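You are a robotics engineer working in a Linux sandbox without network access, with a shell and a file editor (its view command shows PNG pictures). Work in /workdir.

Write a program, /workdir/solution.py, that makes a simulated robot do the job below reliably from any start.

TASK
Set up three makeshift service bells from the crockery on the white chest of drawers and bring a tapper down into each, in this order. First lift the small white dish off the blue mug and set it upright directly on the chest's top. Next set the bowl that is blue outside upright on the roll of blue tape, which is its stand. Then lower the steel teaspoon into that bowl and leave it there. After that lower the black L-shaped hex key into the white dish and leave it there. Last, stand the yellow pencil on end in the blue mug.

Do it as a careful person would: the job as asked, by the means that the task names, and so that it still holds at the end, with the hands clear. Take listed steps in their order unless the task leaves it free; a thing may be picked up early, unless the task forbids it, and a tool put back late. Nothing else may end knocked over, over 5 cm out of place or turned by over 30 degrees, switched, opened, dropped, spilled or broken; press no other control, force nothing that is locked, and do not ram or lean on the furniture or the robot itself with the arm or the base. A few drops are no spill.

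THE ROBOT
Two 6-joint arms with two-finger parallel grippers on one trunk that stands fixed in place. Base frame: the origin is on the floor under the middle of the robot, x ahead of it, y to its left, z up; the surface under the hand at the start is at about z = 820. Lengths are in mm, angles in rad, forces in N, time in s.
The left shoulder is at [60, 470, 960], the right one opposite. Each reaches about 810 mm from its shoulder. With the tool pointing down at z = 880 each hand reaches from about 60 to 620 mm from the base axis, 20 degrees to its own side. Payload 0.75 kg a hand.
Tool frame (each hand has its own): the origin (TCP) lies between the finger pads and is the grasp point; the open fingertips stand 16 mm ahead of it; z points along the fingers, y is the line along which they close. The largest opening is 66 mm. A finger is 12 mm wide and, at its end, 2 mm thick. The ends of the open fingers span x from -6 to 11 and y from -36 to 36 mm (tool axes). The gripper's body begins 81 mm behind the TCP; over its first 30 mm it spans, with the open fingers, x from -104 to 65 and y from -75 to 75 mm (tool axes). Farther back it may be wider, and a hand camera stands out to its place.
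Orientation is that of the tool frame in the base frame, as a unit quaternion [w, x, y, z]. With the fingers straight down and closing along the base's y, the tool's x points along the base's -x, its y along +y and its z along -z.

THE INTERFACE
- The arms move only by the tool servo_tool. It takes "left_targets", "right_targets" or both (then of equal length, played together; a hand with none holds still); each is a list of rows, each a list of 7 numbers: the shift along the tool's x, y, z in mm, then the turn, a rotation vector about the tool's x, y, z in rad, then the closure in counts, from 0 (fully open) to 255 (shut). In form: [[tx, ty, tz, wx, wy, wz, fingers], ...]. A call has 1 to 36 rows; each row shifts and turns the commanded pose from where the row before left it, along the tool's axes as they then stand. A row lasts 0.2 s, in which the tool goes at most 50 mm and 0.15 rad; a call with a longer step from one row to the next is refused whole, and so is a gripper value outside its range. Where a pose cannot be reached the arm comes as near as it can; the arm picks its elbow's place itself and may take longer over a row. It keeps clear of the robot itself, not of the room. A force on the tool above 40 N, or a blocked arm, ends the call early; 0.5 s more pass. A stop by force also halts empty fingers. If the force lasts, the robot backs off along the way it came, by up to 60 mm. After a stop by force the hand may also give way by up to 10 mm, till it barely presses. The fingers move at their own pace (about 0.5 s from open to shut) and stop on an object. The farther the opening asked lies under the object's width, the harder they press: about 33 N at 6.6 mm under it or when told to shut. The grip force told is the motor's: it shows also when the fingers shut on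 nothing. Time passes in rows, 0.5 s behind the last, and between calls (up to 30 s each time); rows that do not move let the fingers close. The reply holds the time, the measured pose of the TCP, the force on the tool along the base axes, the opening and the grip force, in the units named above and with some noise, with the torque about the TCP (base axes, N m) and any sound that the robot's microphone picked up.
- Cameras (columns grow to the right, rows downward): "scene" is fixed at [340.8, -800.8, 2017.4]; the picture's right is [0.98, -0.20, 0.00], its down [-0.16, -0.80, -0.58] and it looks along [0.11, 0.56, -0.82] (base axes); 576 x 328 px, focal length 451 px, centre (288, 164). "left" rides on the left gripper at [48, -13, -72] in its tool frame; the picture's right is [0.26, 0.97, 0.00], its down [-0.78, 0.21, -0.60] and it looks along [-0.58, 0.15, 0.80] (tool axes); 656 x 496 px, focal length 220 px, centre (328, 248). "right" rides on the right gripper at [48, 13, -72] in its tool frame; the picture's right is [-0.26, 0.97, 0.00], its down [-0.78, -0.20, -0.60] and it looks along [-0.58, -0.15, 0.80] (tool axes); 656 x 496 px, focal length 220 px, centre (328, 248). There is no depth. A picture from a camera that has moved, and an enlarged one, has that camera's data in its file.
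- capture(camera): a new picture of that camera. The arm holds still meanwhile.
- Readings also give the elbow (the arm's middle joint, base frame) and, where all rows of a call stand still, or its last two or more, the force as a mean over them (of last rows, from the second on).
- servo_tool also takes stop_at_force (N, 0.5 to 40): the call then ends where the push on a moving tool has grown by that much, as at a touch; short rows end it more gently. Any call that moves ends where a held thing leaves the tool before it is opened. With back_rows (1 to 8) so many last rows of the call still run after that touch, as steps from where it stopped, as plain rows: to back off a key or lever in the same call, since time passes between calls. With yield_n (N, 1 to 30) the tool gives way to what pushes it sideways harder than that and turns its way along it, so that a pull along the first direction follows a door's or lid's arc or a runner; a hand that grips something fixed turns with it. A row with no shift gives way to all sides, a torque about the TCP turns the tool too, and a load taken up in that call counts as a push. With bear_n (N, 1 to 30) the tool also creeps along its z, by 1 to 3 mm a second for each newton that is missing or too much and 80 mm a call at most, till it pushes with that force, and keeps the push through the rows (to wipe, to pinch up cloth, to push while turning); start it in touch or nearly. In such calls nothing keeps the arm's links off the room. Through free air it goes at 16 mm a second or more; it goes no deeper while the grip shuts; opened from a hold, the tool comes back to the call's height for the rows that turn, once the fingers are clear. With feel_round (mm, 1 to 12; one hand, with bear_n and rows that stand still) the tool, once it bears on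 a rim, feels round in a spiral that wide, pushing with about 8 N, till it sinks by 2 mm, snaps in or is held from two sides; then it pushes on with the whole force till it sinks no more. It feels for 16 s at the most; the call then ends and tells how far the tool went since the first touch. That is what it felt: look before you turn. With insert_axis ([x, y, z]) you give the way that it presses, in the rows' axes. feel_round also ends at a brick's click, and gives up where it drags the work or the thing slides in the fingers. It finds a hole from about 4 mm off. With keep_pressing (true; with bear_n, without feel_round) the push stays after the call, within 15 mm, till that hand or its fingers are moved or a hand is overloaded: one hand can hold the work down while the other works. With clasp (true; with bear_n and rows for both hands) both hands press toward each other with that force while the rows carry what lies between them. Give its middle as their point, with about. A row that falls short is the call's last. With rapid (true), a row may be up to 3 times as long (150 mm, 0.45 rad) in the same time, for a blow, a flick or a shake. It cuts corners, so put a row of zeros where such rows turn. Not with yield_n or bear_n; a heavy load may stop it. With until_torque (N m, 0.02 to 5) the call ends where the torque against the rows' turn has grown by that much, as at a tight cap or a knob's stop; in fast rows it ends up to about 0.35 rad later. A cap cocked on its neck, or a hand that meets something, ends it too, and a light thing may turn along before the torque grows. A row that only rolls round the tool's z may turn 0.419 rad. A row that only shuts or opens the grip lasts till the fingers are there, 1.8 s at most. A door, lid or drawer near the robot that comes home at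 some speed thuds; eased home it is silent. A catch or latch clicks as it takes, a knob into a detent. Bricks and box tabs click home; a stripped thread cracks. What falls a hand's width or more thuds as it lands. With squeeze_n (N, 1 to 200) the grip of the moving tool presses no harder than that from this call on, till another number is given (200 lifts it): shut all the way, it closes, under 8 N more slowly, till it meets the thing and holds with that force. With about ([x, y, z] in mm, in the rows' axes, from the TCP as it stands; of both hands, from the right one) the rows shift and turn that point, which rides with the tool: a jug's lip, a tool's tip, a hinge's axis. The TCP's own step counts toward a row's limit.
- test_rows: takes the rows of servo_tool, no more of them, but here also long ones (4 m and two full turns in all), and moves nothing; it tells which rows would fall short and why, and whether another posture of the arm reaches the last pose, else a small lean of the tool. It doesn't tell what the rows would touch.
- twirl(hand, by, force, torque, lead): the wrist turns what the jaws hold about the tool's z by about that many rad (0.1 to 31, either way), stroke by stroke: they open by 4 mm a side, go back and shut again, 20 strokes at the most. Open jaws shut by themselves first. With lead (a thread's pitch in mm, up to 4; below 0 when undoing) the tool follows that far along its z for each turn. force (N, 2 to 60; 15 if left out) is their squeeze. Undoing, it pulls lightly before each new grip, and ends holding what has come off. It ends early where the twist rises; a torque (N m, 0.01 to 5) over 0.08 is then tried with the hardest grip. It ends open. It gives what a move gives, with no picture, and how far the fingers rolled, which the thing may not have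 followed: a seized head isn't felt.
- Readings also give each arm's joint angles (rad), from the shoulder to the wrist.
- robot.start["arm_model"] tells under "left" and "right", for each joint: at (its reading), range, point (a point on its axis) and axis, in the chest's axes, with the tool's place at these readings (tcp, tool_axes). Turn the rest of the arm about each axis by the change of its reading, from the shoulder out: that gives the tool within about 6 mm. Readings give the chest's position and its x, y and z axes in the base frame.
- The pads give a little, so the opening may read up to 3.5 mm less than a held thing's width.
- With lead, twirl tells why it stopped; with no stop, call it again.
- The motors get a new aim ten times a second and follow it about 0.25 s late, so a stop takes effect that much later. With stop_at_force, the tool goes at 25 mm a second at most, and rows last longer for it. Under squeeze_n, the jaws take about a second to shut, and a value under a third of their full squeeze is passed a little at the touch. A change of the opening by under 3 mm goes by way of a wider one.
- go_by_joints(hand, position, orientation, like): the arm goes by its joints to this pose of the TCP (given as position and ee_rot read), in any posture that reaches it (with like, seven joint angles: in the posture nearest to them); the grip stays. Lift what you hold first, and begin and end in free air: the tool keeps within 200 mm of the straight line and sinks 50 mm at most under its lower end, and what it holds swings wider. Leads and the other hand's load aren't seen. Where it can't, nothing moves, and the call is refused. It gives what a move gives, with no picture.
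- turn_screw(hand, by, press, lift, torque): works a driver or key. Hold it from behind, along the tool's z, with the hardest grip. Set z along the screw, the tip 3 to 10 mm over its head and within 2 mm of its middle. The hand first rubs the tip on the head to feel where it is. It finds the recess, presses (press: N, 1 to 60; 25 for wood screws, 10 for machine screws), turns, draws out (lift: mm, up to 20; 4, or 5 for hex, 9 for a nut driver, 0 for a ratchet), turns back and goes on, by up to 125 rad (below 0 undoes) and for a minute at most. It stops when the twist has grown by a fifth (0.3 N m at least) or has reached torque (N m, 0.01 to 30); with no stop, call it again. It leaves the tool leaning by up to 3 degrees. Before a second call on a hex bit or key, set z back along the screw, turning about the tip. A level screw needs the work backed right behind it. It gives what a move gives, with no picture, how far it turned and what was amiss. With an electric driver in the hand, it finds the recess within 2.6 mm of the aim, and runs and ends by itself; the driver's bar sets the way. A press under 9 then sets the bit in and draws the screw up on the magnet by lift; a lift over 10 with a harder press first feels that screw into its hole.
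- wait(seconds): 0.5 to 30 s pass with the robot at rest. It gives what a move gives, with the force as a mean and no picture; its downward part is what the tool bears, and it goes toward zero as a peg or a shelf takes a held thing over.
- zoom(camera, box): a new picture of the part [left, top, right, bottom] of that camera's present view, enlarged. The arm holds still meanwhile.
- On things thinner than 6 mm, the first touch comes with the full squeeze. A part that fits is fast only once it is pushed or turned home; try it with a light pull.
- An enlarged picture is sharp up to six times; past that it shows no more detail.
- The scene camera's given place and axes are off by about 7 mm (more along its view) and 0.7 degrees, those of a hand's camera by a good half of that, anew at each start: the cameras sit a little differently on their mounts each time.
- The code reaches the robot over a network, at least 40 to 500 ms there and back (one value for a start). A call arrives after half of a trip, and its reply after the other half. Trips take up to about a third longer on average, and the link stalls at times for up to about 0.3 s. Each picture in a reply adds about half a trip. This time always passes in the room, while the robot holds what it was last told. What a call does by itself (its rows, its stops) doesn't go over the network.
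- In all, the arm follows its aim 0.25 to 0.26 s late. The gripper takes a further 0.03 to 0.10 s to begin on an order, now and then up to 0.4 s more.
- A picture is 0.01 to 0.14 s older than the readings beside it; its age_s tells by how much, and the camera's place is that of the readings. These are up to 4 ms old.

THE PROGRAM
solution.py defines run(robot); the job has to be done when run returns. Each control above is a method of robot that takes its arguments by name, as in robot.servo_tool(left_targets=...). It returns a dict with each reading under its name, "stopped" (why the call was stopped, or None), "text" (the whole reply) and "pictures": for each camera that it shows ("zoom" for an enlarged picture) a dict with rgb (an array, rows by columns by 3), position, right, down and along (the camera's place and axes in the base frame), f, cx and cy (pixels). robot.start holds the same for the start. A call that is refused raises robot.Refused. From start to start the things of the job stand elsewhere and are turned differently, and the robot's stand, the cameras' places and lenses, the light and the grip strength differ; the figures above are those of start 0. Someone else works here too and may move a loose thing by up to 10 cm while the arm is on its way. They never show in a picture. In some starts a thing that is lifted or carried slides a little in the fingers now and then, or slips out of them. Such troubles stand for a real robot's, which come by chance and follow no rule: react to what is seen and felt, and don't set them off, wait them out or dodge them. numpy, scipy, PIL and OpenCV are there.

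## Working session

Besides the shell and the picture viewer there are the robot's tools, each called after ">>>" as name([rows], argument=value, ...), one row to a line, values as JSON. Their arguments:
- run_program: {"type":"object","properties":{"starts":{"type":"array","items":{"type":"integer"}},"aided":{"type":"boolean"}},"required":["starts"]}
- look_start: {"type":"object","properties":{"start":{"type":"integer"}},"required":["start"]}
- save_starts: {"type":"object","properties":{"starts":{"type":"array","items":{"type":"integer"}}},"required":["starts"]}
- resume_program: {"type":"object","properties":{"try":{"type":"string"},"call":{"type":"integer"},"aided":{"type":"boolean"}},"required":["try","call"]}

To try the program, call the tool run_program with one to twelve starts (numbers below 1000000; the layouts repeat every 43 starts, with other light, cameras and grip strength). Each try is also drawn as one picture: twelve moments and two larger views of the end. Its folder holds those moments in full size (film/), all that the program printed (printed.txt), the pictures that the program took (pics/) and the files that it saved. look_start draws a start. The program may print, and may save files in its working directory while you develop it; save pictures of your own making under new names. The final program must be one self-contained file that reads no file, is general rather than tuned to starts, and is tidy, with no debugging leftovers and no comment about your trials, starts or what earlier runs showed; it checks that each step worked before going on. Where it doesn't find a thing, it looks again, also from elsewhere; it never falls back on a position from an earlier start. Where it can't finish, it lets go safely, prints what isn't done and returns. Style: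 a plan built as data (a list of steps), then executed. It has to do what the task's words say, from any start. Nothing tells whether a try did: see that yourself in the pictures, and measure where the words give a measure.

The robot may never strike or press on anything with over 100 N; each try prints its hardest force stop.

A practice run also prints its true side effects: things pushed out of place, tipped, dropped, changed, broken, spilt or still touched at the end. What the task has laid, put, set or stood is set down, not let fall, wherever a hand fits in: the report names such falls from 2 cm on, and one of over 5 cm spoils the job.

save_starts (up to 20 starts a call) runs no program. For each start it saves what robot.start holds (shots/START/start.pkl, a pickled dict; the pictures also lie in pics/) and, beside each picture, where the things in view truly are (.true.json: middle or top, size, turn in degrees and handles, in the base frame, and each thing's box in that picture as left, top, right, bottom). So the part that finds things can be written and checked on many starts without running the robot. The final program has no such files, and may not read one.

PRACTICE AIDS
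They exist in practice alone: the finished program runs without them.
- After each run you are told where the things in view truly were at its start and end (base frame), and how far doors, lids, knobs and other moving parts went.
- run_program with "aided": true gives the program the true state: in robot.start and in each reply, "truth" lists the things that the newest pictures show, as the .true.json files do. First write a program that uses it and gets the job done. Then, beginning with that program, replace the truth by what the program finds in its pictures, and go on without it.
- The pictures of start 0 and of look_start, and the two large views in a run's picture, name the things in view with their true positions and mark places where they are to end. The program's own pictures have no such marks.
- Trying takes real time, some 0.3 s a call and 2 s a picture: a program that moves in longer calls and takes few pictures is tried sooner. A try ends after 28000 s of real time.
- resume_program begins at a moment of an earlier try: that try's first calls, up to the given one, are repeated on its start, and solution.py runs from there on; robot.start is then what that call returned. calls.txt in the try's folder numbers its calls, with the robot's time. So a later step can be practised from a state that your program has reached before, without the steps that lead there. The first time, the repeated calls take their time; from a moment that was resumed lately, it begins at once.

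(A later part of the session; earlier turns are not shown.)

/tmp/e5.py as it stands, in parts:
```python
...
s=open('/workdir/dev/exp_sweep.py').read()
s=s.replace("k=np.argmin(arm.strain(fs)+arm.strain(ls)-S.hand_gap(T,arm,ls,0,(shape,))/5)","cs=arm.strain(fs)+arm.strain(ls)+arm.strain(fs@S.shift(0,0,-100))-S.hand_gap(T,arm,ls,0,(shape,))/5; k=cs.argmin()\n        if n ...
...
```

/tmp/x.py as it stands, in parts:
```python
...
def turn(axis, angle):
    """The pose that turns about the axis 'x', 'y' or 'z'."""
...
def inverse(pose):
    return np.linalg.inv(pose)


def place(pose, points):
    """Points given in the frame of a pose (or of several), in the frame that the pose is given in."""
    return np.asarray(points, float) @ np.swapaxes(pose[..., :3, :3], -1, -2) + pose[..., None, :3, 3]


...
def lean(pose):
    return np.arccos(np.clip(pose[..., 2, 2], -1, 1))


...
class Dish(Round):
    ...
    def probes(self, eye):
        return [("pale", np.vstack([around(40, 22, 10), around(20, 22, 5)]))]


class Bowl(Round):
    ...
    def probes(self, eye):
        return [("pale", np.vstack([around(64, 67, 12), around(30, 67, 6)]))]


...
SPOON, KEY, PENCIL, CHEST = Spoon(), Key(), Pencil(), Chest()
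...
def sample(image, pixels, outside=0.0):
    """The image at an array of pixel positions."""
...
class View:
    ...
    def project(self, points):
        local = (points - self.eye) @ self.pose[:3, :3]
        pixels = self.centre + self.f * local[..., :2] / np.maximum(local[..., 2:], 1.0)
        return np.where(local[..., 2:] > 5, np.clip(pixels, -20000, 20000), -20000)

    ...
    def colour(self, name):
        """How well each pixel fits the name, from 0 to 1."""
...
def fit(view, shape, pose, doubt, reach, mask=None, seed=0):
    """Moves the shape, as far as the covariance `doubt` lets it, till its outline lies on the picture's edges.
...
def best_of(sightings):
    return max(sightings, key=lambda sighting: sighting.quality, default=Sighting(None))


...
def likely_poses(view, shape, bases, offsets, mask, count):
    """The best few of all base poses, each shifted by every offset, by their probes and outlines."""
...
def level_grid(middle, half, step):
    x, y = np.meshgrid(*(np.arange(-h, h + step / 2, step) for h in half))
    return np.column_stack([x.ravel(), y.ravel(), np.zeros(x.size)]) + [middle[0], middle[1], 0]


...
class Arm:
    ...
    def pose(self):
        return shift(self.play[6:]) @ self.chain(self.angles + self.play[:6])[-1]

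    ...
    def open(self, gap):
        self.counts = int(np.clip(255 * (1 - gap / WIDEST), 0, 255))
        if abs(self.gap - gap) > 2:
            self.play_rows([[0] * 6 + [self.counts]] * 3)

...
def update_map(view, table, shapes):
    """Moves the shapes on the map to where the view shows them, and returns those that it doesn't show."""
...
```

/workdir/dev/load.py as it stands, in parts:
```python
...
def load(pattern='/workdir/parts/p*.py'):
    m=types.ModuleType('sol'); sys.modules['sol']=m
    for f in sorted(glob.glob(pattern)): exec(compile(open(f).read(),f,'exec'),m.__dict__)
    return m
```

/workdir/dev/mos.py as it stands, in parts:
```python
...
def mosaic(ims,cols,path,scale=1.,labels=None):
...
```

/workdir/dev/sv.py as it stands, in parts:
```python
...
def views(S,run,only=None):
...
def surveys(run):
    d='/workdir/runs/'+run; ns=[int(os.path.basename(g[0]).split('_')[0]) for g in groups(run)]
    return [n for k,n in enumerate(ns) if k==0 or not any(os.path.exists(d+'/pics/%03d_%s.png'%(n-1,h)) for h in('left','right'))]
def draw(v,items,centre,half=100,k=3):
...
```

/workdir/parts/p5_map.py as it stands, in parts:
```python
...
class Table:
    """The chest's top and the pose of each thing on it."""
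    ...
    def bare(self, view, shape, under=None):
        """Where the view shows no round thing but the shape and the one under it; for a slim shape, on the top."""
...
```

View /workdir/out/s151.png

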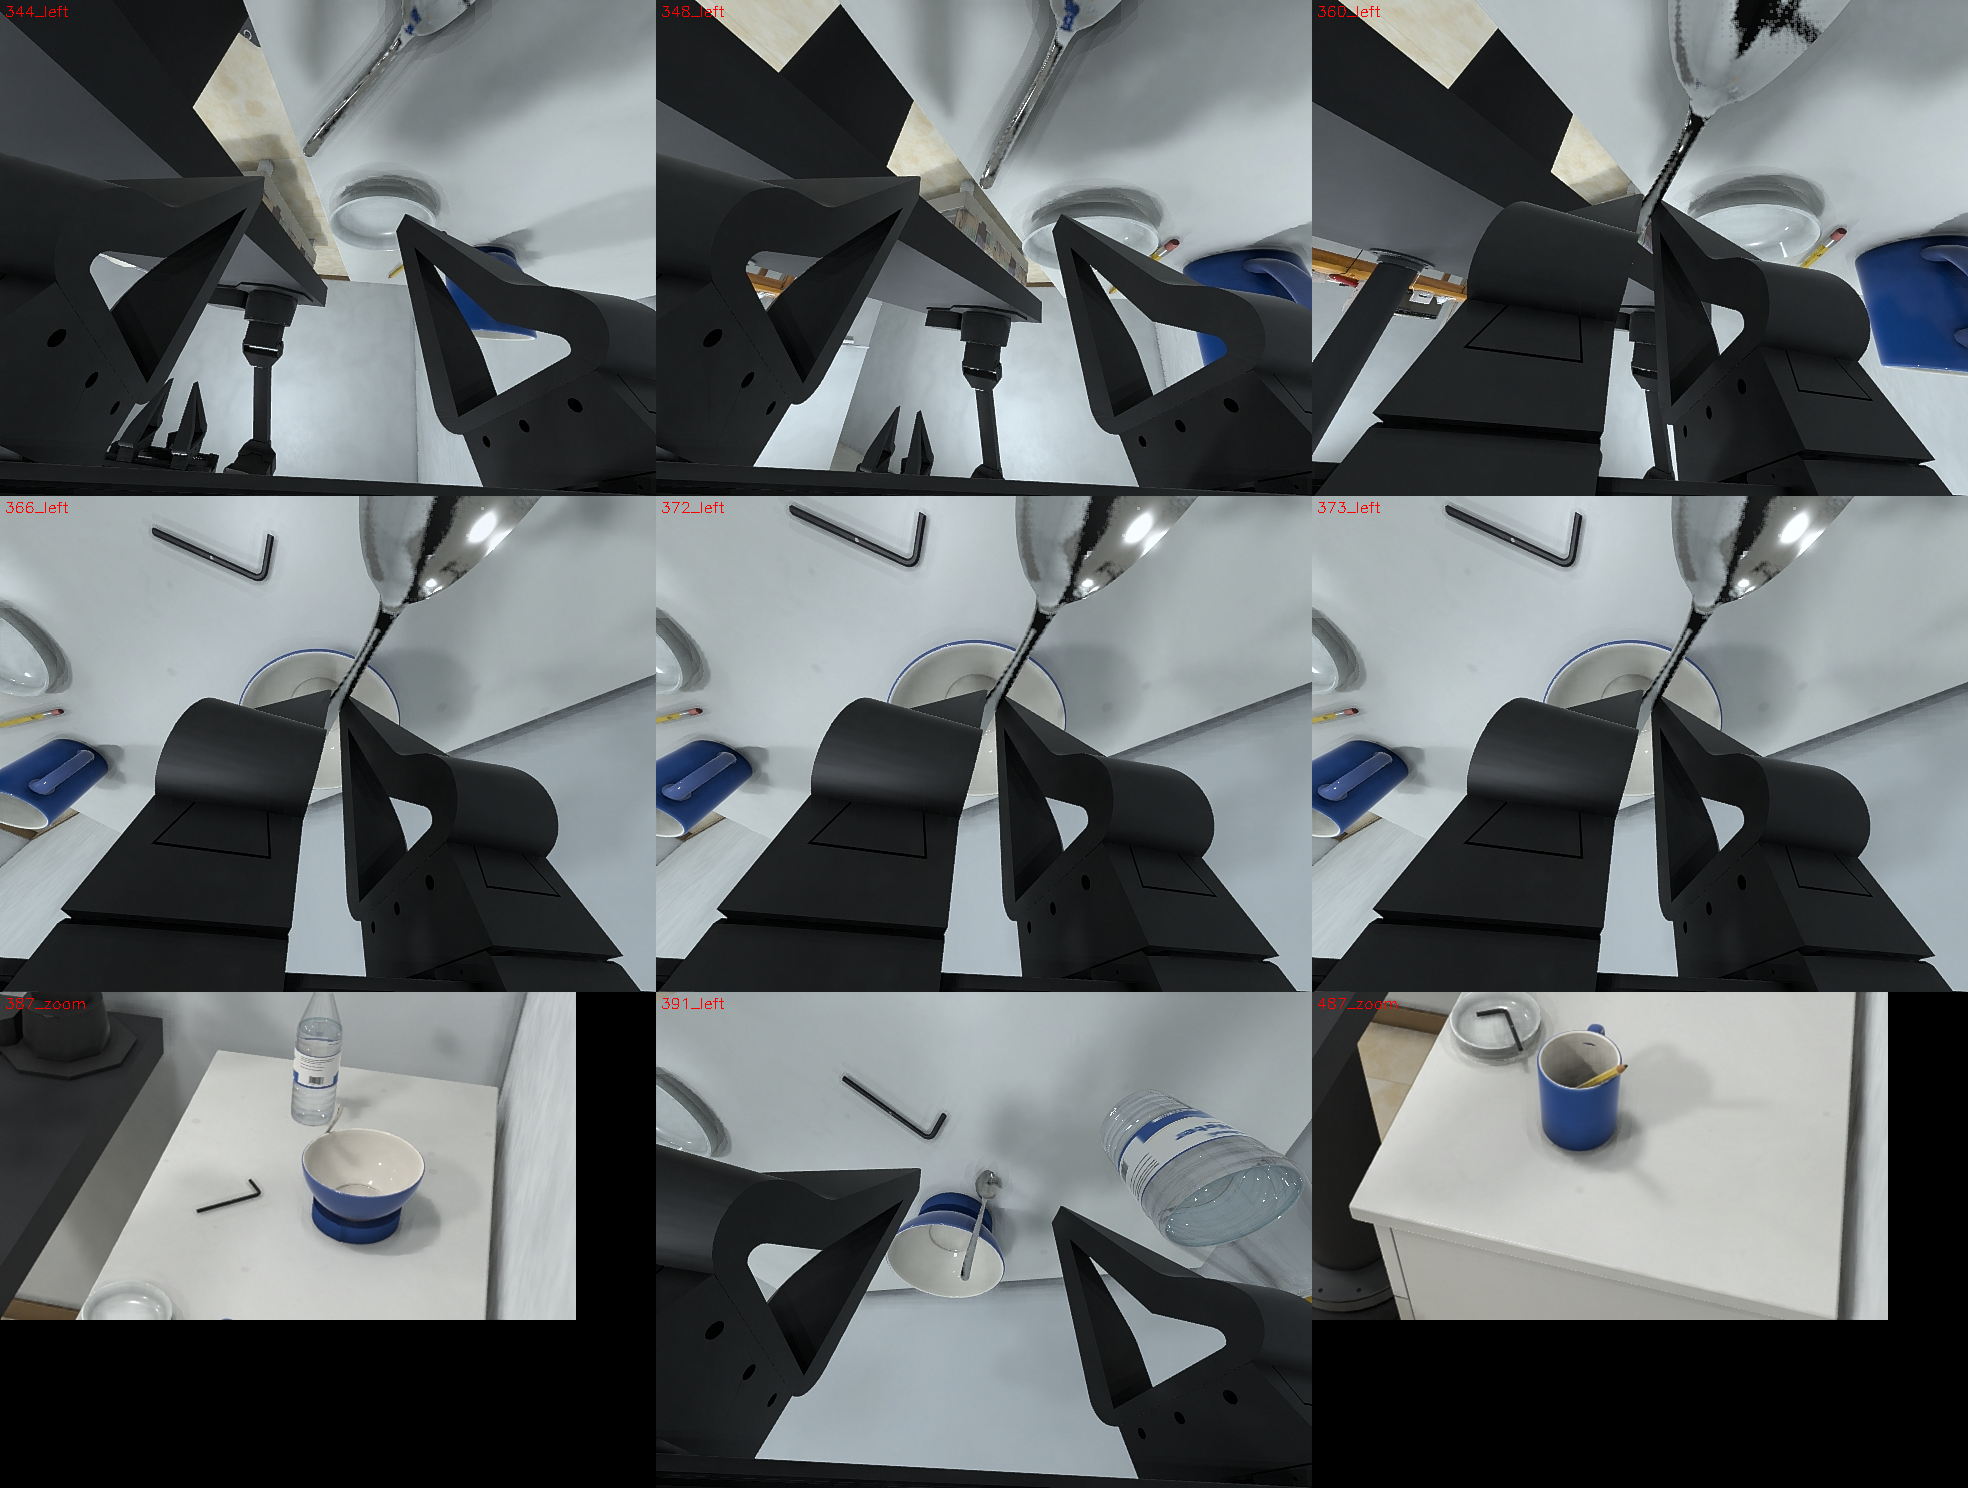

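```bash
cd /workdir && cat parts/p3_vision.py
```

```text
# ---------------------------------------------------------------- seeing

def ramp(value, low, high):
    return np.clip((value - low) / (high - low), 0, 1)


def sample(image, pixels, outside=0.0):
    """The image at an array of pixel positions."""
    flat = pixels.reshape(-1, 2).astype(np.float32)
    padded = np.zeros((len(flat) // 1024 + 1, 1024, 2), np.float32)
    padded.reshape(-1, 2)[:len(flat)] = flat
    values = cv2.remap(image, padded, None, cv2.INTER_LINEAR, borderValue=outside)
    return values.reshape(-1)[:len(flat)].reshape(pixels.shape[:-1])


def camera_pose(picture):
    pose = shift(picture["position"])
    axes = np.column_stack([picture["right"], picture["down"], picture["along"]])
    pose[:3, :3] = Rotation.from_matrix(axes).as_matrix()
    return pose


class View:
    """A picture with its camera. `open` is 0 where the picture tells nothing, as behind the fingers."""

    def __init__(self, picture, pose, top):
        self.rgb = picture["rgb"]
        self.pose, self.f = pose, picture["f"]
        self.centre = np.array([picture["cx"], picture["cy"]]) - 0.5
        self.open = np.zeros(self.rgb.shape[:2], np.float32)
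        self.open[2:-2, 2:-2] = 1
        image = cv2.GaussianBlur(self.rgb.astype(np.float32), (0, 0), 0.8)
        self.glare = (image.min(-1) > 248).astype(np.float32)
        image /= self.white(top)
        self.red = image[..., 0] - image[..., 1] - abs(image[..., 1] - image[..., 2]) / 2
        self.channels = (image @ np.float32([0.4, 0.45, 0.15]), image[..., 2] - image[..., 0])
        self.colours = {}

    @property
    def eye(self):
        return self.pose[:3, 3]

    def project(self, points):
        local = (points - self.eye) @ self.pose[:3, :3]
        pixels = self.centre + self.f * local[..., :2] / np.maximum(local[..., 2:], 1.0)
        return np.where(local[..., 2:] > 5, np.clip(pixels, -20000, 20000), -20000)

    def white(self, top):
        """The colour of the chest's top in this light."""
        grid = np.array(list(product(np.linspace(-1, 1, 30), np.linspace(-1, 1, 60), [0])))
        pixels = self.project(place(top, grid * [*HALF_TOP, 0]))
        column, row = pixels[sample(self.open, pixels) > 0.5].astype(int).T
        colours = (self.rgb[row, column] if len(row) > 50 else self.rgb[::8, ::8]).reshape(-1, 3).astype(np.float32)
        brightness = colours.sum(1)
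        return np.maximum(np.median(colours[brightness >= 0.75 * np.percentile(brightness, 85)], 0), 20)

    def colour(self, name):
        """How well each pixel fits the name, from 0 to 1."""
        if name not in self.colours:
            light, blue = self.channels
            if name == "blue":
                fit = ramp(blue / (light + 0.15), 0.2, 0.4)
            elif name == "bluish":
                fit = ramp(blue / (light + 0.15), 0.08, 0.22)
            elif name == "yellow":
                fit = ramp(-blue / (light + 0.15), 0.3, 0.5)
            elif name == "pink":
                fit = ramp(self.red / (light + 0.15), 0.04, 0.14)
            elif name == "black":
                fit = ramp(-light, -0.62, -0.42) * ramp(-abs(blue), -0.16, -0.1)
            elif name == "pale":
                fit = ramp(light, 0.45, 0.6) * ramp(-abs(blue), -0.28, -0.18)
            else:
                size = min(int(46 * self.f / max(self.eye[2] - TOP, 60)) | 1, 151)
                ground = cv2.medianBlur(np.clip(light * 150, 1, 255).astype(np.uint8), size) / np.float32(150)
                contrast = cv2.GaussianBlur(abs(light / ground - 1), (0, 0), 1)
                fit = ramp(contrast, 0.04, 0.13) * ramp(-abs(blue), -0.2, -0.12) * ramp(light, 0.15, 0.3)
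            self.colours[name] = fit.astype(np.float32)
        return self.colours[name]

    def cover(self, points, margin=0, mask=None):
        """Blanks the convex outline of the points in the mask, or else in `open`."""
        mask = self.open if mask is None else mask
        ahead = points[(points - self.eye) @ self.pose[:3, 2] > 6]
        if len(ahead) > 2:
            hull = cv2.convexHull(np.rint(self.project(ahead)).astype(np.int32))
            cv2.fillConvexPoly(mask, hull, 0)
            if margin:
                cv2.polylines(mask, [hull], True, 0, 2 * margin)

    def within(self, points):
        """A mask that is open inside the convex outline of the points alone."""
        outside = np.ones_like(self.open)
        self.cover(points, 0, outside)
        return 1 - outside

    def edges(self, shape, pose, mask):
        """The open part of a shape's outline: its rows in the base frame, its pixels and their normals."""
        rows = shape.outline(place(inverse(pose), self.eye)[0])
        rows[:, :3], rows[:, 3:6] = place(pose, rows[:, :3]), rows[:, 3:6] @ pose[:3, :3].T
        pixels = self.project(rows[:, :3])
        seen = sample(mask, pixels) > 0.9
        return rows[seen], pixels[seen], unit(rows[seen, 3:6] @ self.pose[:3, :2]), seen.sum() / max(len(seen), 1)

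    def steps(self, rows, pixels, normals, reach, mask):
        """For each point of an outline, the strength of its kind of edge at each pixel across it."""
        across = pixels[:, None] + np.arange(-reach - 1, reach + 2)[:, None] * normals[:, None]
        aside = normals[:, None, ::-1] * [1, -1]
        light, blue = (sum(sample(channel, across + k * aside) for k in (-1, 0, 1)) / 3 for channel in self.channels)
        profile = np.where(rows[:, 6:7] == LIGHT, light, blue)
        step = (profile[:, 2:] - profile[:, :-2]) / 2
        step = np.where(rows[:, 7:8] == 0, abs(step), step * rows[:, 7:8])
        clear = sample(mask, across) > 0.9
        return np.maximum(step, 0) * (clear[:, 2:] & clear[:, :-2])

    def colour_score(self, shape, pose, offsets, mask):
        """How well the probes fit at the pose, shifted by each offset: that of the worst kind of probe."""
        scores = []
        for name, points in shape.probes(place(inverse(pose), self.eye)[0]):
            pixels = self.project(place(pose, points) + offsets[:, None])
            seen = sample(mask, pixels)
            fits = sample(self.colour(name.split()[-1]), pixels)
            fits = 1 - fits if name.startswith("not ") else fits
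            scores.append(((fits * seen).sum(1) + 0.6) / (seen.sum(1) + 1))
        return np.min(scores, 0)


@dataclass
class Sighting:
    """A pose at which a view shows a shape, and how well."""
    pose: np.ndarray
    support: float = 0.0        # share of the open outline that lies on edges
    share: float = 0.0          # share of the outline that is open
    colour: float = 0.0
    doubt: np.ndarray = None    # covariance of the pose

    @property
    def quality(self):
        return self.support * min(1.0, self.colour / 0.75) * min(1.0, self.share / 0.25)


def fit(view, shape, pose, doubt, reach, mask=None, seed=0):
    """Moves the shape, as far as the covariance `doubt` lets it, till its outline lies on the picture's edges.

    Within a wide reach (in pixels) poses are drawn at random; a narrow one is settled by least squares.
    """
    mask = view.open if mask is None else mask
    random, prior, expected = np.random.default_rng(seed), np.linalg.inv(doubt), pose
    for reach in [r for r in (reach, reach * 2 // 3, reach // 3) if r > 4] + [4, 3, 2, 2]:
        rows, pixels, normals, share = view.edges(shape, pose, mask)
        if len(rows) < 8:
            return Sighting(expected, doubt=doubt)
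        steps = view.steps(rows, pixels, normals, reach, mask)
        local = (rows[:, :3] - view.eye) @ view.pose[:3, :3]
        pull = np.column_stack([normals, -(normals * local[:, :2]).sum(1) / local[:, 2]])
        pull = view.f / local[:, 2:] * pull @ view.pose[:3, :3].T
        jacobian = np.column_stack([pull, np.cross(rows[:, :3] - pose[:3, 3], pull)])
        off, each, change = difference(pose, expected), np.arange(len(rows)), np.zeros(6)
        if reach > 4:
            scatter = np.linalg.inv(jacobian.T @ jacobian / len(rows) / (reach / 2.5) ** 2 + prior)
            scatter = np.linalg.cholesky(scatter + 1e-12 * np.eye(6))
            strength = np.pad(steps / (steps + 0.03), ((0, 0), (1, 1)))
            for scale in (1, 0.6, 0.35, 0.2, 0.1):
                blurred = cv2.GaussianBlur(strength, (0, 1), max(0.6, reach * scale / 8))
                draws = np.vstack([change, change + scale * random.standard_normal((1500, 6)) @ scatter.T])
                at = np.clip(np.rint(draws @ jacobian.T).astype(int) + reach + 1, 0, 2 * reach + 2)
                strain = ((draws + off) @ prior * (draws + off)).sum(1)
                change = draws[np.argmax(blurred[each, at].sum(1) - 0.15 * strain)]
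        else:
            peak = np.clip(steps.argmax(1), 1, 2 * reach - 1)
            before, here, after = (steps[each, peak + k] for k in (-1, 0, 1))
            found = (here > 0.007) & (here >= before) & (here >= after)
            miss = peak - reach + np.clip((before - after) / np.minimum(2 * (before - 2 * here + after), -1e-6), -1, 1)
            for _ in range(5):
                left = miss - jacobian @ change
                weights = found / (1 + (left / 0.8) ** 2)
                firmness = jacobian.T @ (jacobian * weights[:, None]) + prior
                change = np.linalg.solve(firmness, jacobian.T @ (weights * miss) - prior @ off)
        pose = nudged(pose, change)
    telling = 1 - ~found * sample(view.glare, pixels) / 2   # in glare, a missing edge means less
    support = (found * ramp(-abs(left), -2.0, -1.0) * ramp(here, 0.004, 0.012)).sum() / telling.sum()
    colour = view.colour_score(shape, pose, np.zeros((1, 3)), mask)[0] if shape.probes(view.eye) else 1.0
    return Sighting(pose, support, share, colour, np.linalg.inv(firmness))


def best_of(sightings):
    return max(sightings, key=lambda sighting: sighting.quality, default=Sighting(None))


def best_fit(view, shape, pose, doubt, reach, mask=None):
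    return best_of(fit(view, shape, pose, doubt, reach, mask, seed) for seed in range(3))


def likely_poses(view, shape, bases, offsets, mask, count):
    """The best few of all base poses, each shifted by every offset, by their probes and outlines."""
    middle, found = offsets.mean(0), []
    offsets = offsets - middle
    for base in bases:
        base = shift(middle) @ base
        colour = view.colour_score(shape, base, offsets, mask)
        hopeful, colour = offsets[colour > 0.45], colour[colour > 0.45]
        rows = shape.outline(place(inverse(base), view.eye)[0])[::2]
        points, normals = place(base, rows[:, :3]), rows[:, 3:6] @ base[:3, :3].T
        for start in range(0, len(hopeful), 4000):
            at = points + hopeful[start:start + 4000, None]
            span = np.maximum(np.linalg.norm(at - view.eye, axis=-1, keepdims=True) * 1.3 / view.f, 1.5)
            outer, inner = view.project(at + span * normals), view.project(at - span * normals)
            step = np.zeros(at.shape[:2])
            for number, channel in enumerate(view.channels):
                k = rows[:, 6] == number
                step[:, k] = sample(channel, outer[:, k]) - sample(channel, inner[:, k])
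            step = np.maximum(np.where(rows[:, 7] == 0, abs(step), step * rows[:, 7]), 0)
            seen = sample(mask, outer) * sample(mask, inner)
            edge = (step / (step + 0.05) * seen).sum(1) / np.maximum(seen.sum(1), 0.55 * len(rows))
            score = edge * colour[start:start + 4000]
            found += [(score[i], shift(hopeful[start + i]) @ base) for i in np.argsort(-score)[:40]]
    best = []
    for _, pose in sorted(found, key=lambda entry: -entry[0]):
        if all(apart(pose, other) > 8 or np.abs(pose - other)[:3, :3].max() > 0.25 for other in best):
            best.append(pose)
            if len(best) == count:
                break
    return best


def level_grid(middle, half, step):
    x, y = np.meshgrid(*(np.arange(-h, h + step / 2, step) for h in half))
    return np.column_stack([x.ravel(), y.ravel(), np.zeros(x.size)]) + [middle[0], middle[1], 0]


def search(view, shape, bases, offsets, doubt, mask=None, count=4):
    """The best sighting of the shape at any of the base poses, shifted by any of the offsets."""
    mask = view.open if mask is None else mask
    if isinstance(shape, Slim):
        name, points = shape.probes(view.eye)[0]
        middles = place(bases, points).mean(1)
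        pixels = view.project(offsets + middles.mean(0) * UP)
        offsets = offsets[sample(cv2.dilate(view.colour(name) * mask, np.ones((3, 3))), pixels) > 0.5]
        bases = shift(-middles * [1, 1, 0]) @ bases
    poses = likely_poses(view, shape, bases, offsets, mask, count) if len(offsets) else []
    return best_of(fit(view, shape, pose, doubt, 6, mask) for pose in poses)


def joined(wide, tiles):
    """One large picture from a camera's whole view and enlarged parts of it."""
    f = max(tile["f"] for tile in tiles)
    centre = np.array([wide["cx"], wide["cy"]]) * f / wide["f"]
    size = (2 * centre).astype(int)
    canvas = np.zeros((size[1], size[0], 3), np.uint8)
    for picture in [wide] + tiles:
        scale = f / picture["f"]
        origin = centre - 0.5 - scale * (np.array([picture["cx"], picture["cy"]]) - 0.5)
        warp = np.column_stack([scale * np.eye(2), origin])
        part = cv2.warpAffine(picture["rgb"], warp, size, flags=cv2.INTER_CUBIC, borderMode=cv2.BORDER_REPLICATE)
        inside = cv2.warpAffine(np.ones(picture["rgb"].shape[:2], np.uint8), warp, size, flags=cv2.INTER_NEAREST) > 0
        if picture is not wide:
            gain = canvas[inside].mean(0) / part[inside].mean(0)
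            part = np.clip(part * gain.astype(np.float32), 0, 255).astype(np.uint8)
        canvas[inside | (picture is wide)] = part[inside | (picture is wide)]
    return {"rgb": canvas, "f": f, "cx": centre[0], "cy": centre[1]}
```

```bash
cd /workdir && cat dev/sv.py dev/looks.py dev/rp.py dev/load.py; cat runs/040_start151/pics/344_left.json; echo; cat runs/040_start151/pics/340_zoom.json; sed -n 296,345p runs/040_start151/calls.txt | tr '\n' ';'
```

```text
"""Scene views of any run, from its pictures alone."""
import glob,json,os,cv2,numpy as np
def picture(f):
    p=json.load(open(f[:-4]+'.json')); p['rgb']=np.ascontiguousarray(cv2.imread(f)[:,:,::-1]); return p
def groups(run):
    d=glob.glob(f'/workdir/runs/{run}')[0]; out=[]
    for f in sorted(glob.glob(d+'/pics/*.png'))[3:]:
        if f.endswith('scene.png'): out.append([f])
        elif f.endswith('zoom.png'): out[-1].append(f)
    return out
def views(S,run,only=None):
    cam=S.SceneCamera(None)
    for k,g in enumerate(groups(run)):
        n=int(os.path.basename(g[0]).split('_')[0])
        if k and only is not None and n not in only: continue
        wide=picture(g[0])
        if k==0: cam.find_top(wide)
        v=S.View(S.joined(wide,[picture(f) for f in g[1:]]),cam.pose,cam.top)
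        if k==0: cam.level(v)
        yield n,v,cam
def surveys(run):
    d='/workdir/runs/'+run; ns=[int(os.path.basename(g[0]).split('_')[0]) for g in groups(run)]
    return [n for k,n in enumerate(ns) if k==0 or not any(os.path.exists(d+'/pics/%03d_%s.png'%(n-1,h)) for h in('left','right'))]
def draw(v,items,centre,half=100,k=3):
    c=v.project(np.asarray(centre,float)[None])[0].astype(int); pad=300
    im=np.pad(v.rgb,((pad,pad),(pad,pad),(0,0)))[c[1]-half+pad:c[1]+half+pad,c[0]-half+pad:c[0]+half+pad]
    im=cv2.resize(im,None,fx=k,fy=k,interpolation=cv2.INTER_CUBIC)
    for (shape,P),col in zip(items,[(255,0,0),(0,200,0),(255,0,255),(0,200,200)]):
        if P is not None:
            for p in v.edges(shape,P,v.open)[1]: cv2.circle(im,tuple(((p-c+half+.5)*k).astype(int)),1,col,-1)
    return im
import sys,numpy as np,cv2
from load import load
S=sys.modules.get('sol') or load()
from rp import *; from harness import tpose,N; from mos import mosaic
S.note=lambda *a:None
np.set_printoptions(precision=1,suppress=True,linewidth=200)
ALL=(S.DISH,S.BOWL,S.TAPE,S.MUG,S.BOTTLE,S.SPOON,S.KEY,S.PENCIL)
class Fake: pass
def true_table(T): return S.Table(S.shift(T['white chest top']['top']),{s:tpose(S,T,s) for s in ALL if N[s.name] in T and T[N[s.name]]['tilt']<6})
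def looks(run):
    d,C=calls(run); f=Fake(); f.start=full(d,C[0]); arms={h:S.Arm(f,h) for h in('left','right')}; T={}
    for c in C:
        n,name,kw,r=c
        for t in r.get('truth',[]): T[t['name']]=t
        if 'left_position' in r:
            for a in arms.values(): a.take_reading(r)
        if name=='capture' and kw['camera']!='scene':
            a=arms[kw['camera']]; f.capture=lambda camera:full(d,c); t=true_table(T); v=a.view(t.top)
            a.locate(v,S.Table(t.top,{s:P for s,P in t.things.items() if P[2,3]<=825 or s is S.DISH}).landmarks(v))
            yield n,a,v,t,dict(T)
def ortho(v,P,xs,ys,z,k=4):
    X,Y=np.meshgrid(np.arange(*xs,1/k),np.arange(*ys,1/k)); pts=np.stack([X,Y,np.broadcast_to(z,X.shape)],-1) if not isinstance(z,str) else np.stack([X,0*X,-Y],-1)
    uv=v.project(S.place(P,pts.reshape(-1,3))).reshape(*X.shape,2).astype(np.float32)
    im=cv2.remap(v.rgb,uv,None,cv2.INTER_CUBIC)
    for x in range(int(np.ceil(xs[0]/10))*10,xs[1],10): im[:(8 if x%50 else 20),int((x-xs[0])*k)]=(255,0,0)
    for y in range(int(np.ceil(ys[0]/10))*10,ys[1],10): im[int((y-ys[0])*k),:(8 if y%50 else 20)]=(255,0,0)
    return im
def draw(v,items,im=None,col=(255,0,0)):
    im=v.rgb.copy() if im is None else im
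    for s,P in items:
        if P is None: continue
        for u in v.edges(s,P,v.open)[1]: cv2.circle(im,(int(u[0]*16),int(u[1]*16)),14,col,-1,cv2.LINE_AA,4)
    return im
"""Replays a logged run offline."""
import pickle,glob,cv2,numpy as np,os
def calls(run,rgb=True):
    d=glob.glob(f'/workdir/runs/{run}')[0]; f=open(d+'/calls.pkl','rb'); out=[]
    while True:
        try: out.append(pickle.load(f))
        except (EOFError,pickle.UnpicklingError): break
    files=sorted(glob.glob(d+'/pics/*.png'),key=lambda f:(int(os.path.basename(f).split('_')[0]),f)); k=0
    for c in out:
        for cam in sorted(c[3]['pictures']):
            if k<len(files): c[3]['pictures'][cam]['file']=files[k]
            k+=1
    return d,out
def full(d,c):
    n,name,kw,r=c; r=dict(r); r['pictures']={k:dict(p,rgb=np.ascontiguousarray(cv2.imread(p['file'])[:,:,::-1])) for k,p in r['pictures'].items()}
    return r
def pic(run,n):
    d,c=calls(run); return list(full(d,c[n])['pictures'].values())[0]['rgb']
class End(BaseException): pass
class Replay:
    class Refused(Exception): pass
    def __init__(s,run,stop=10**9):
        s.d,s.c=calls(run); s.start=full(s.d,s.c[0]); s.n=0; s.stop=stop; s.truth={t['name']:t for t in s.start.get('truth',[])}
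    def __getattr__(s,name):
        def call(**kw):
            s.n+=1
            if s.n>=len(s.c) or s.n>s.stop: raise End('end')
            if s.c[s.n][1]!=name: raise End('diverged at %d: %s, logged %s'%(s.n,name,s.c[s.n][1]))
            r=full(s.d,s.c[s.n])
            for t in r.get('truth',[]): s.truth[t['name']]=t
            return r
        return call
import glob,types,sys
def load(pattern='/workdir/parts/p*.py'):
    m=types.ModuleType('sol'); sys.modules['sol']=m
    for f in sorted(glob.glob(pattern)): exec(compile(open(f).read(),f,'exec'),m.__dict__)
    return m
{"position": [355.8, 100.3, 951.4], "right": [0.9678, -0.168, -0.1876], "down": [0.1101, -0.3876, 0.9152], "along": [-0.2265, -0.9064, -0.3565], "f": 219.5, "cx": 328.0, "cy": 248.0, "age_s": 0.092}
{"position": [618.3, -748.1, 1530.3], "right": [0.9662, 0.258, 0.0], "down": [0.1819, -0.6813, -0.709], "along": [-0.1829, 0.685, -0.7052], "f": 891.8, "cx": 220.4, "cy": 325.8, "age_s": 0.074}296 530.6 s servo_tool;297 532.2 s servo_tool;298 533.6 s servo_tool;299 535.1 s servo_tool;300 538.6 s servo_tool;301 538.7 s capture;302 539.0 s zoom;303 539.2 s zoom;304 548.2 s servo_tool;305 552.1 s servo_tool;306 552.2 s capture;307 566.0 s servo_tool;308 567.3 s servo_tool;309 567.4 s capture;310 578.2 s servo_tool;311 579.9 s servo_tool;312 581.1 s servo_tool;313 582.4 s servo_tool;314 583.7 s servo_tool;315 584.9 s servo_tool;316 586.2 s servo_tool;317 587.4 s servo_tool;318 588.7 s servo_tool;319 590.9 s servo_tool;320 592.6 s servo_tool;321 592.7 s capture;322 595.1 s servo_tool;323 598.4 s servo_tool;324 600.8 s servo_tool;325 603.3 s servo_tool;326 603.4 s capture;327 604.1 s capture;328 604.4 s zoom;329 604.6 s zoom;330 606.4 s servo_tool;331 607.9 s servo_tool;332 608.0 s capture;333 608.4 s capture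;334 610.4 s servo_tool;335 612.0 s servo_tool;336 613.3 s servo_tool;337 614.5 s servo_tool;338 615.8 s servo_tool;339 617.0 s servo_tool;340 618.3 s servo_tool;341 620.0 s servo_tool;342 621.5 s servo_tool;343 623.1 s servo_tool;344 624.8 s servo_tool;345 628.9 s servo_tool;
```

```bash
cd /workdir && cat > dev/t151.py <<'E'
import sys; sys.path.insert(0,'/workdir/dev')
from load import load; S=load(); import numpy as np, pickle
from sv import *; from mos import mosaic
np.set_printoptions(precision=1,suppress=True,linewidth=200)
S.note=lambda *a:print('  ',*['%s%s %.2f(%.2f/%.2f/%.2f)'%(s.name[:4],'?'*(s in a[2]),x.quality,x.support,x.share,x.colour) for s,x in a[1].items()])
run='040_start151'; ns=surveys(run); print(ns); t=None; ims=[]; keep={}
for n,v,cam in views(S,run,ns):
    t=t or S.Table(cam.top)
    print(n)
    for shapes in (S.ROUND_THINGS,S.SLIM_THINGS): S.update_map(v,t,shapes)
    P=t.things[S.SPOON]; print('   spoon',P[:3,3],'yaw %.0f'%np.degrees(np.arctan2(P[1,0],P[0,0])),'lean %.0f'%np.degrees(S.lean(P)))
    keep[n]=(t.top,{s.name:p for s,p in t.things.items()})
    if n>190: ims.append(draw(v,[(S.SPOON,P)],P[:3,3],90,3))
pickle.dump(keep,open('out/k151.pkl','wb'))
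mosaic(ims,4,'out/s151b.png',labels=[n for n in ns if n>190])
E
python dev/t151.py
```

```text
[6, 57, 109, 161, 202, 234, 258, 306, 317, 339, 386, 434, 485]
6
   mug? 0.99(0.99/1.29/0.99) dish? 0.85(0.85/1.00/0.98) bowl? 0.85(0.85/1.00/0.98) tape? 1.00(1.00/1.00/0.96) bott? 0.64(0.64/1.00/0.83)
   penc? 0.93(0.93/0.84/0.76) hex ? 1.00(1.00/1.00/0.90) spoo? 0.75(0.75/1.00/0.82)
   spoon [513.4  15.8 820. ] yaw 90 lean 0
57
   mug 1.00(1.00/0.43/0.99) dish? 0.87(0.87/1.00/0.98) bowl 0.83(0.83/1.00/0.98) tape 1.00(1.00/1.00/0.96) bott 0.72(0.72/1.00/0.86)
   penc 0.80(0.91/0.84/0.66) hex  1.00(1.00/1.00/0.90) spoo 0.75(0.75/1.00/0.81)
   spoon [513.5  15.6 820. ] yaw 90 lean 0
109
   mug 0.97(0.97/1.00/0.99) dish 0.83(0.83/1.00/0.98) bowl 0.86(0.86/1.00/0.98) tape 1.00(1.00/1.00/0.96) bott 0.64(0.64/1.00/0.83)
   penc 0.82(0.90/0.84/0.68) hex  1.00(1.00/1.00/0.90) spoo 0.72(0.72/1.00/0.81)
   spoon [513.5  15.6 820. ] yaw 90 lean 0
161
   mug 0.97(0.97/1.00/0.99) dish 0.84(0.84/1.00/0.98) bowl? 0.82(0.82/1.00/0.98) tape 1.00(1.00/1.00/0.96) bott 0.61(0.61/1.00/0.83)
   penc 0.80(0.90/0.84/0.67) hex ? 0.59(0.91/0.20/0.60) spoo? 0.65(0.65/1.00/0.85)
   spoon [519.   18.4 820. ] yaw 93 lean 0
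202
   mug 0.97(0.97/1.00/0.99) dish 0.85(0.85/1.00/0.98) bowl? 0.88(0.88/1.00/0.98) tape? 0.80(1.00/0.29/0.60) bott 0.75(0.75/1.00/0.86)
   penc 0.81(0.90/0.84/0.68) hex  1.00(1.00/1.00/0.90) spoo? 0.75(0.75/1.00/0.78)
   spoon [513.6  15.7 820. ] yaw 90 lean 0
234
   mug 0.98(0.98/1.00/0.99) dish 0.86(0.86/1.00/0.98) bowl 0.87(0.87/1.00/0.98) tape 0.80(1.00/0.29/0.60) bott 0.70(0.70/1.00/0.85)
   penc 0.79(0.90/0.84/0.66) hex  1.00(1.00/1.00/0.90) spoo? 0.85(0.85/0.69/0.82)
   spoon [489.3 -40.8 820. ] yaw 76 lean 0
258
   mug 0.98(0.98/1.00/0.99) dish 0.86(0.86/1.00/0.98) bowl 0.87(0.87/1.00/0.98) tape 0.80(1.00/0.29/0.60) bott 0.58(0.58/1.00/0.90)
   penc 0.80(0.90/0.84/0.66) hex  1.00(1.00/1.00/0.90) spoo? 0.73(0.73/0.72/0.90)
   spoon [460.1 -25.4 820. ] yaw 90 lean 0
306
   mug 0.98(0.98/1.00/0.99) dish 0.85(0.85/1.00/0.98) bowl 0.86(0.86/1.00/0.98) tape 0.80(1.00/0.29/0.60) bott 0.61(0.61/1.00/0.90)
   penc 0.73(0.90/0.84/0.61) hex  1.00(1.00/1.00/0.90) spoo? 0.76(0.76/0.69/0.79)
   spoon [330.2  17.5 820. ] yaw -121 lean 0
317
   mug 0.98(0.98/1.00/0.99) dish 0.83(0.83/1.00/0.98) bowl 0.87(0.87/1.00/0.98) tape 0.80(1.00/0.29/0.60) bott 0.63(0.63/1.00/0.82)
   penc 0.79(0.90/0.84/0.66) hex  1.00(1.00/1.00/0.90) spoo 0.78(0.78/0.69/0.79)
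   spoon [330.3  17.5 819.9] yaw -121 lean 0
339
   mug 0.98(0.98/1.00/0.99) dish 0.83(0.83/1.00/0.98) bowl 0.87(0.87/1.00/0.98) tape 0.80(1.00/0.29/0.60) bott 0.66(0.66/1.00/0.83)
   penc 0.80(0.90/0.84/0.67) hex  1.00(1.00/1.00/0.90) spoo? 0.74(0.74/0.62/0.78)
   spoon [324.9   1.3 820. ] yaw -116 lean 0
386
   mug 0.98(0.98/1.00/0.99) dish 0.84(0.84/1.00/0.98) bowl 0.81(0.81/1.00/0.98) tape 0.80(1.00/0.29/0.60) bott 0.63(0.63/1.00/0.83)
   penc 0.79(0.90/0.84/0.65) hex  1.00(1.00/1.00/0.90) spoo? 0.35(0.43/0.40/0.62)
   spoon [324.9   1.3 820. ] yaw -116 lean 0
434
   mug 0.98(0.98/1.00/0.99) dish 0.85(0.85/1.00/0.92) bowl 0.81(0.81/1.00/0.98) tape 0.80(1.00/0.29/0.60) bott 0.72(0.72/1.00/0.84)
   penc 0.79(0.90/0.84/0.66) hex ? 1.00(1.00/0.81/0.87) spoo? 0.39(0.39/0.52/0.86)
   spoon [324.9   1.3 820. ] yaw -116 lean 0
485
   mug 0.91(0.91/1.00/0.99) dish 0.86(0.86/1.00/0.92) bowl 0.81(0.81/1.00/0.98) tape 0.80(1.00/0.29/0.60) bott 0.68(0.68/1.00/0.86)
   penc? 0.78(0.98/0.42/0.60) hex  1.00(1.00/0.81/0.88) spoo? 0.41(0.41/0.57/0.78)
   spoon [324.9   1.3 820. ] yaw -116 lean 0
```

View /workdir/out/s151b.png

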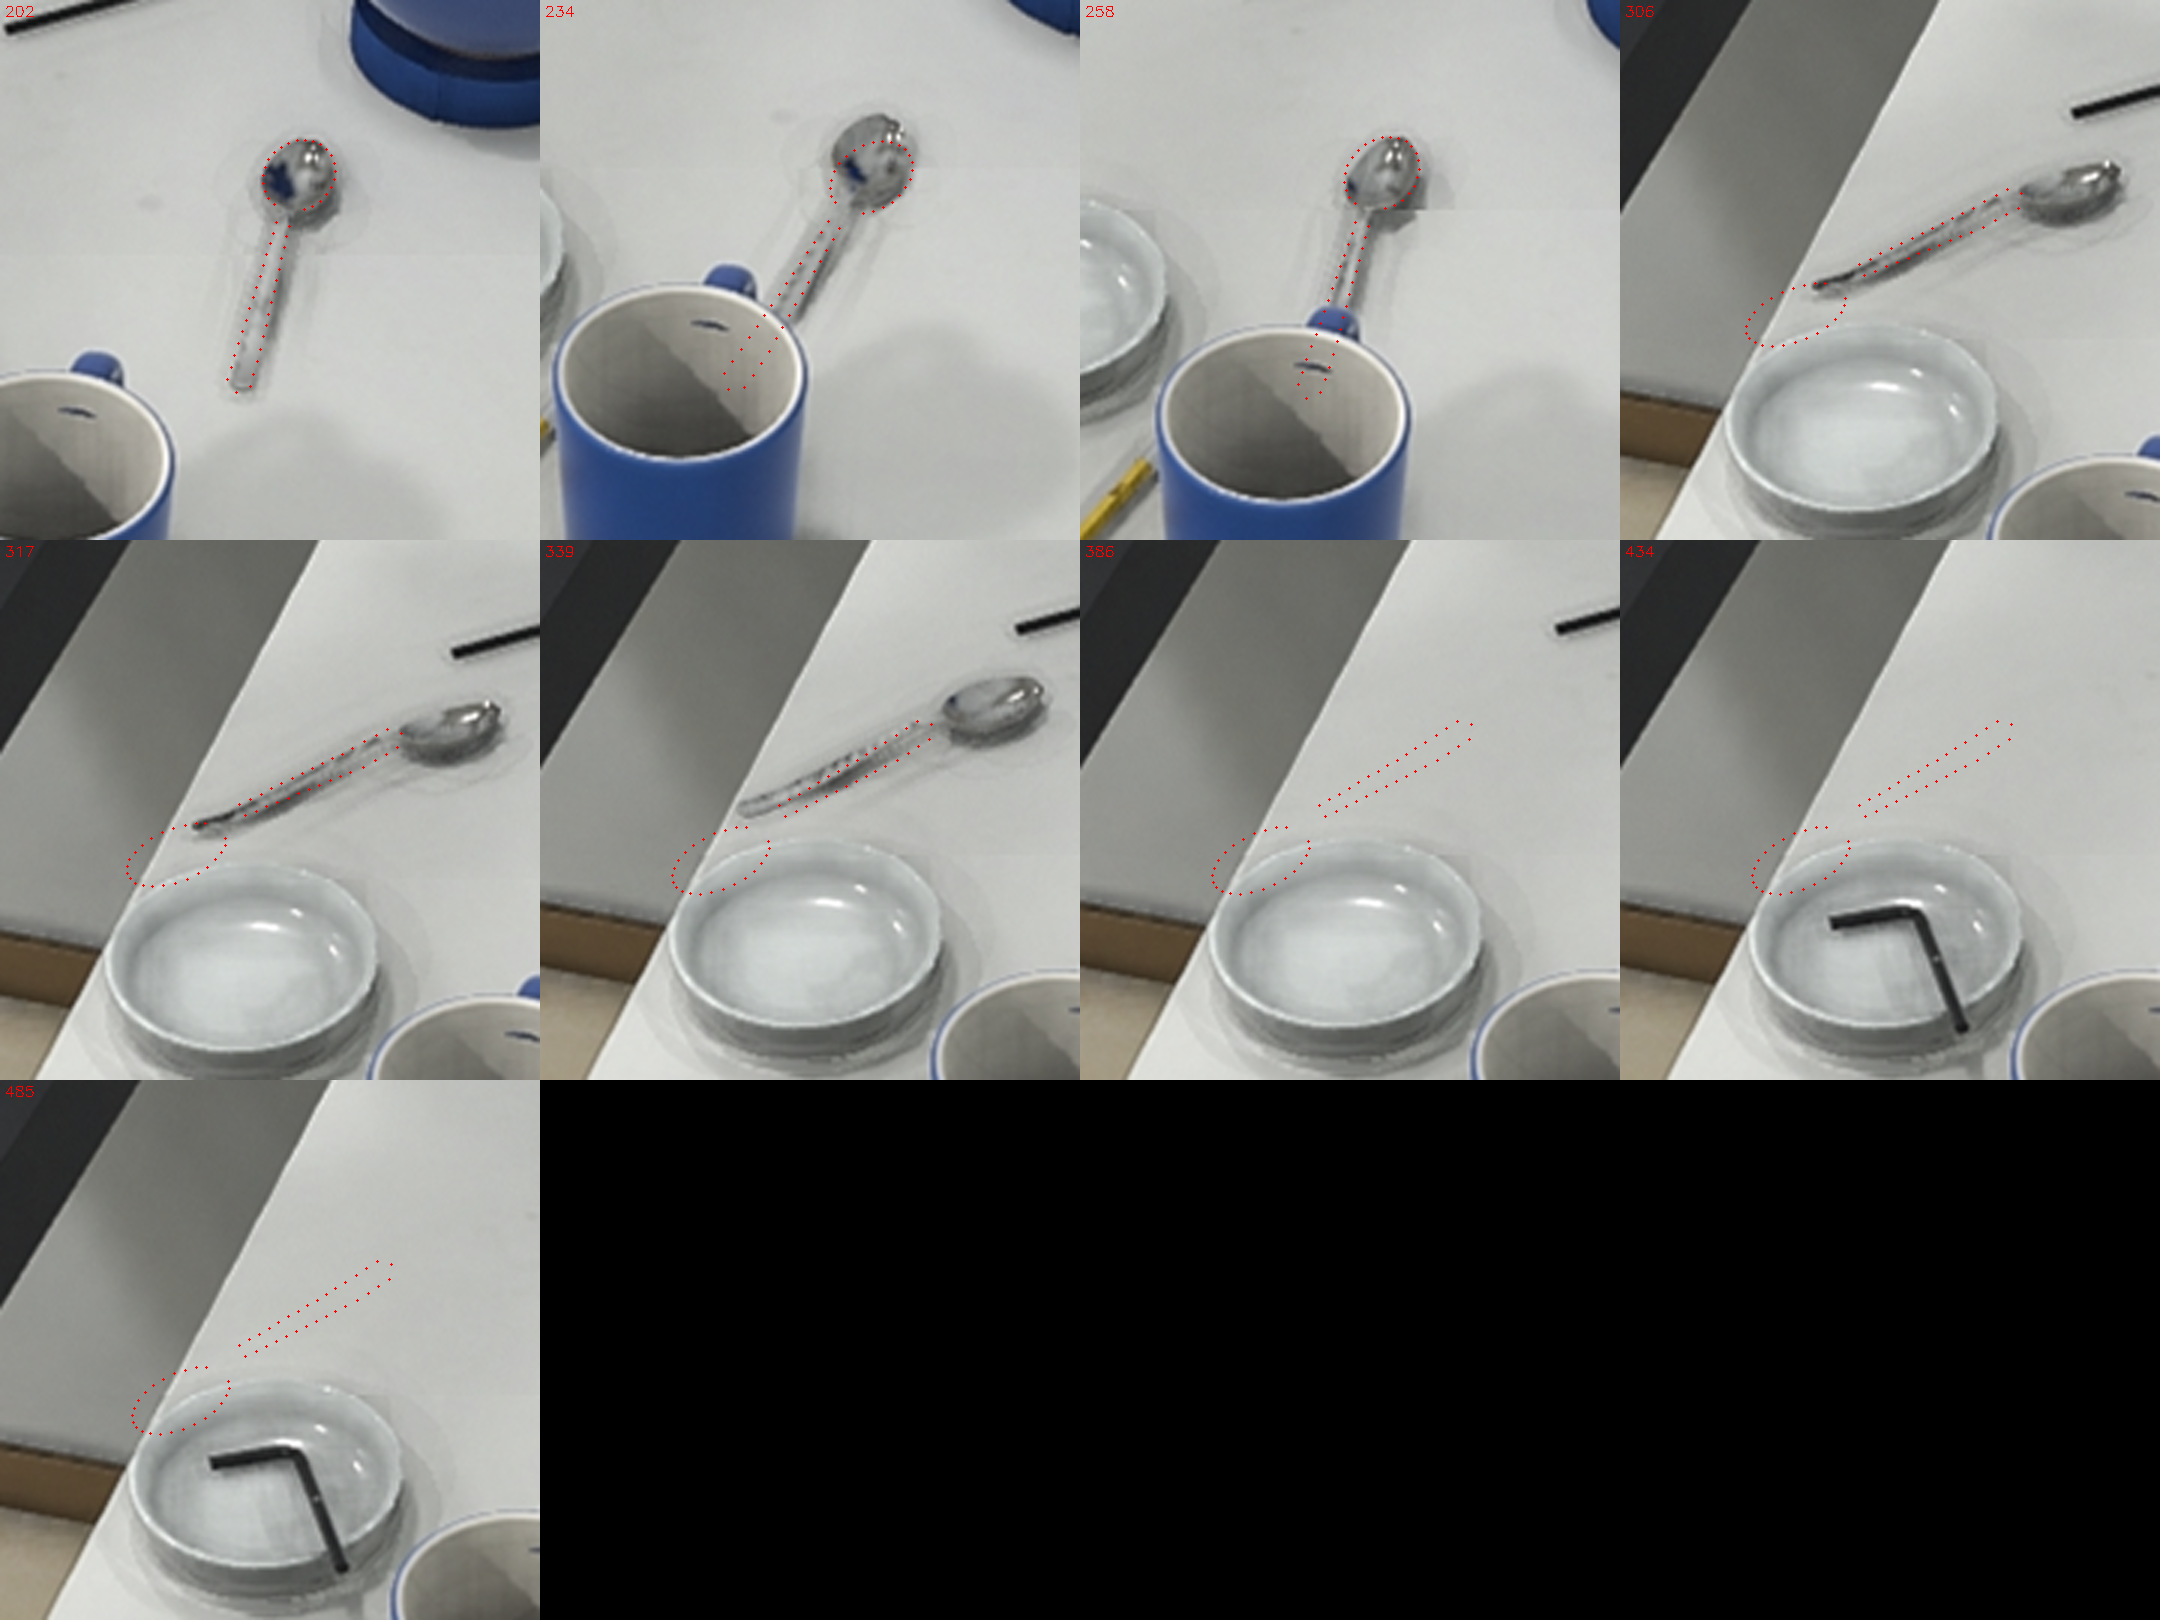

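```bash
cd /workdir && cat > dev/t151b.py <<'E'
import sys; sys.path.insert(0,'/workdir/dev')
from load import load; S=load(); import numpy as np, pickle
from sv import *; from mos import mosaic
np.set_printoptions(precision=2,suppress=True,linewidth=200)
S.note=lambda *a:None
keep=pickle.load(open('out/k151.pkl','rb')); by={s.name:s for s in S.ROUND_THINGS+S.SLIM_THINGS}
def groups_(v,P,mask):
    out=[]
    for name,points in S.SPOON.probes(S.place(S.inverse(P),v.eye)[0]):
        px=v.project(S.place(P,points)); seen=S.sample(mask,px); f=S.sample(v.colour('steel'),px); out.append('%.2f@%.2f'%((f*seen).sum()/max(seen.sum(),.01),seen.mean()))
    return out
ims=[]
for n,v,cam in views(S,'040_start151',[306,317,339]):
    if n<300: continue
    t=S.Table(keep[n][0],{by[k]:p for k,p in keep[n][1].items()}); P=t.things.pop(S.SPOON); mask=t.bare(v,S.SPOON)
    res=[]
    for base in (P,P@S.turn('z',np.pi)):
        offs=S.place(P,S.level_grid((0,0),(70,10),2))-P[:3,3]
        c=S.likely_poses(v,S.SPOON,base@S.turn('z',np.arange(-9,10,3)*S.DEG),offs,mask,4)
        x=S.best_of(S.fit(v,S.SPOON,p,S.LYING,6,mask) for p in c); res.append(x.pose)
        print(n,'%.2f(%.2f/%.2f/%.2f)'%(x.quality,x.support,x.share,x.colour),x.pose is not None and (x.pose[:3,3],groups_(v,x.pose,mask)))
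    ims.append(draw(v,[(S.SPOON,p) for p in res],P[:3,3]+[20,30,0],80,4))
    v.rgb=(np.dstack([v.colour('steel')*255,mask*90,mask*90])).astype(np.uint8); ims.append(draw(v,[],P[:3,3]+[20,30,0],80,4))
mosaic(ims[::2]+ims[1::2],3,'out/s151b.png')
E
python dev/t151b.py
```

```text
306 0.76(0.76/0.69/0.79) (array([330.23,  17.49, 819.93]), ['0.89@0.55', '1.00@1.00', '0.20@0.82'])
306 0.66(0.66/0.83/0.77) (array([338.02,  17.21, 819.95]), ['0.91@1.00', '0.94@1.00', '0.22@0.65'])
317 0.85(0.85/0.59/0.78) (array([317.67,  -4.34, 819.98]), ['1.00@0.06', '0.95@1.00', '0.21@0.72'])
317 0.65(0.66/0.86/0.74) (array([333.18,  21.05, 819.95]), ['0.94@1.00', '0.94@0.85', '0.25@0.68'])
339 0.85(0.85/0.66/0.79) (array([329.51,   8.09, 819.96]), ['0.84@0.24', '0.89@1.00', '0.20@0.82'])
339 0.71(0.71/0.97/0.81) (array([348.53,  37.42, 819.97]), ['1.00@1.00', '0.83@1.00', '0.15@0.87'])
```

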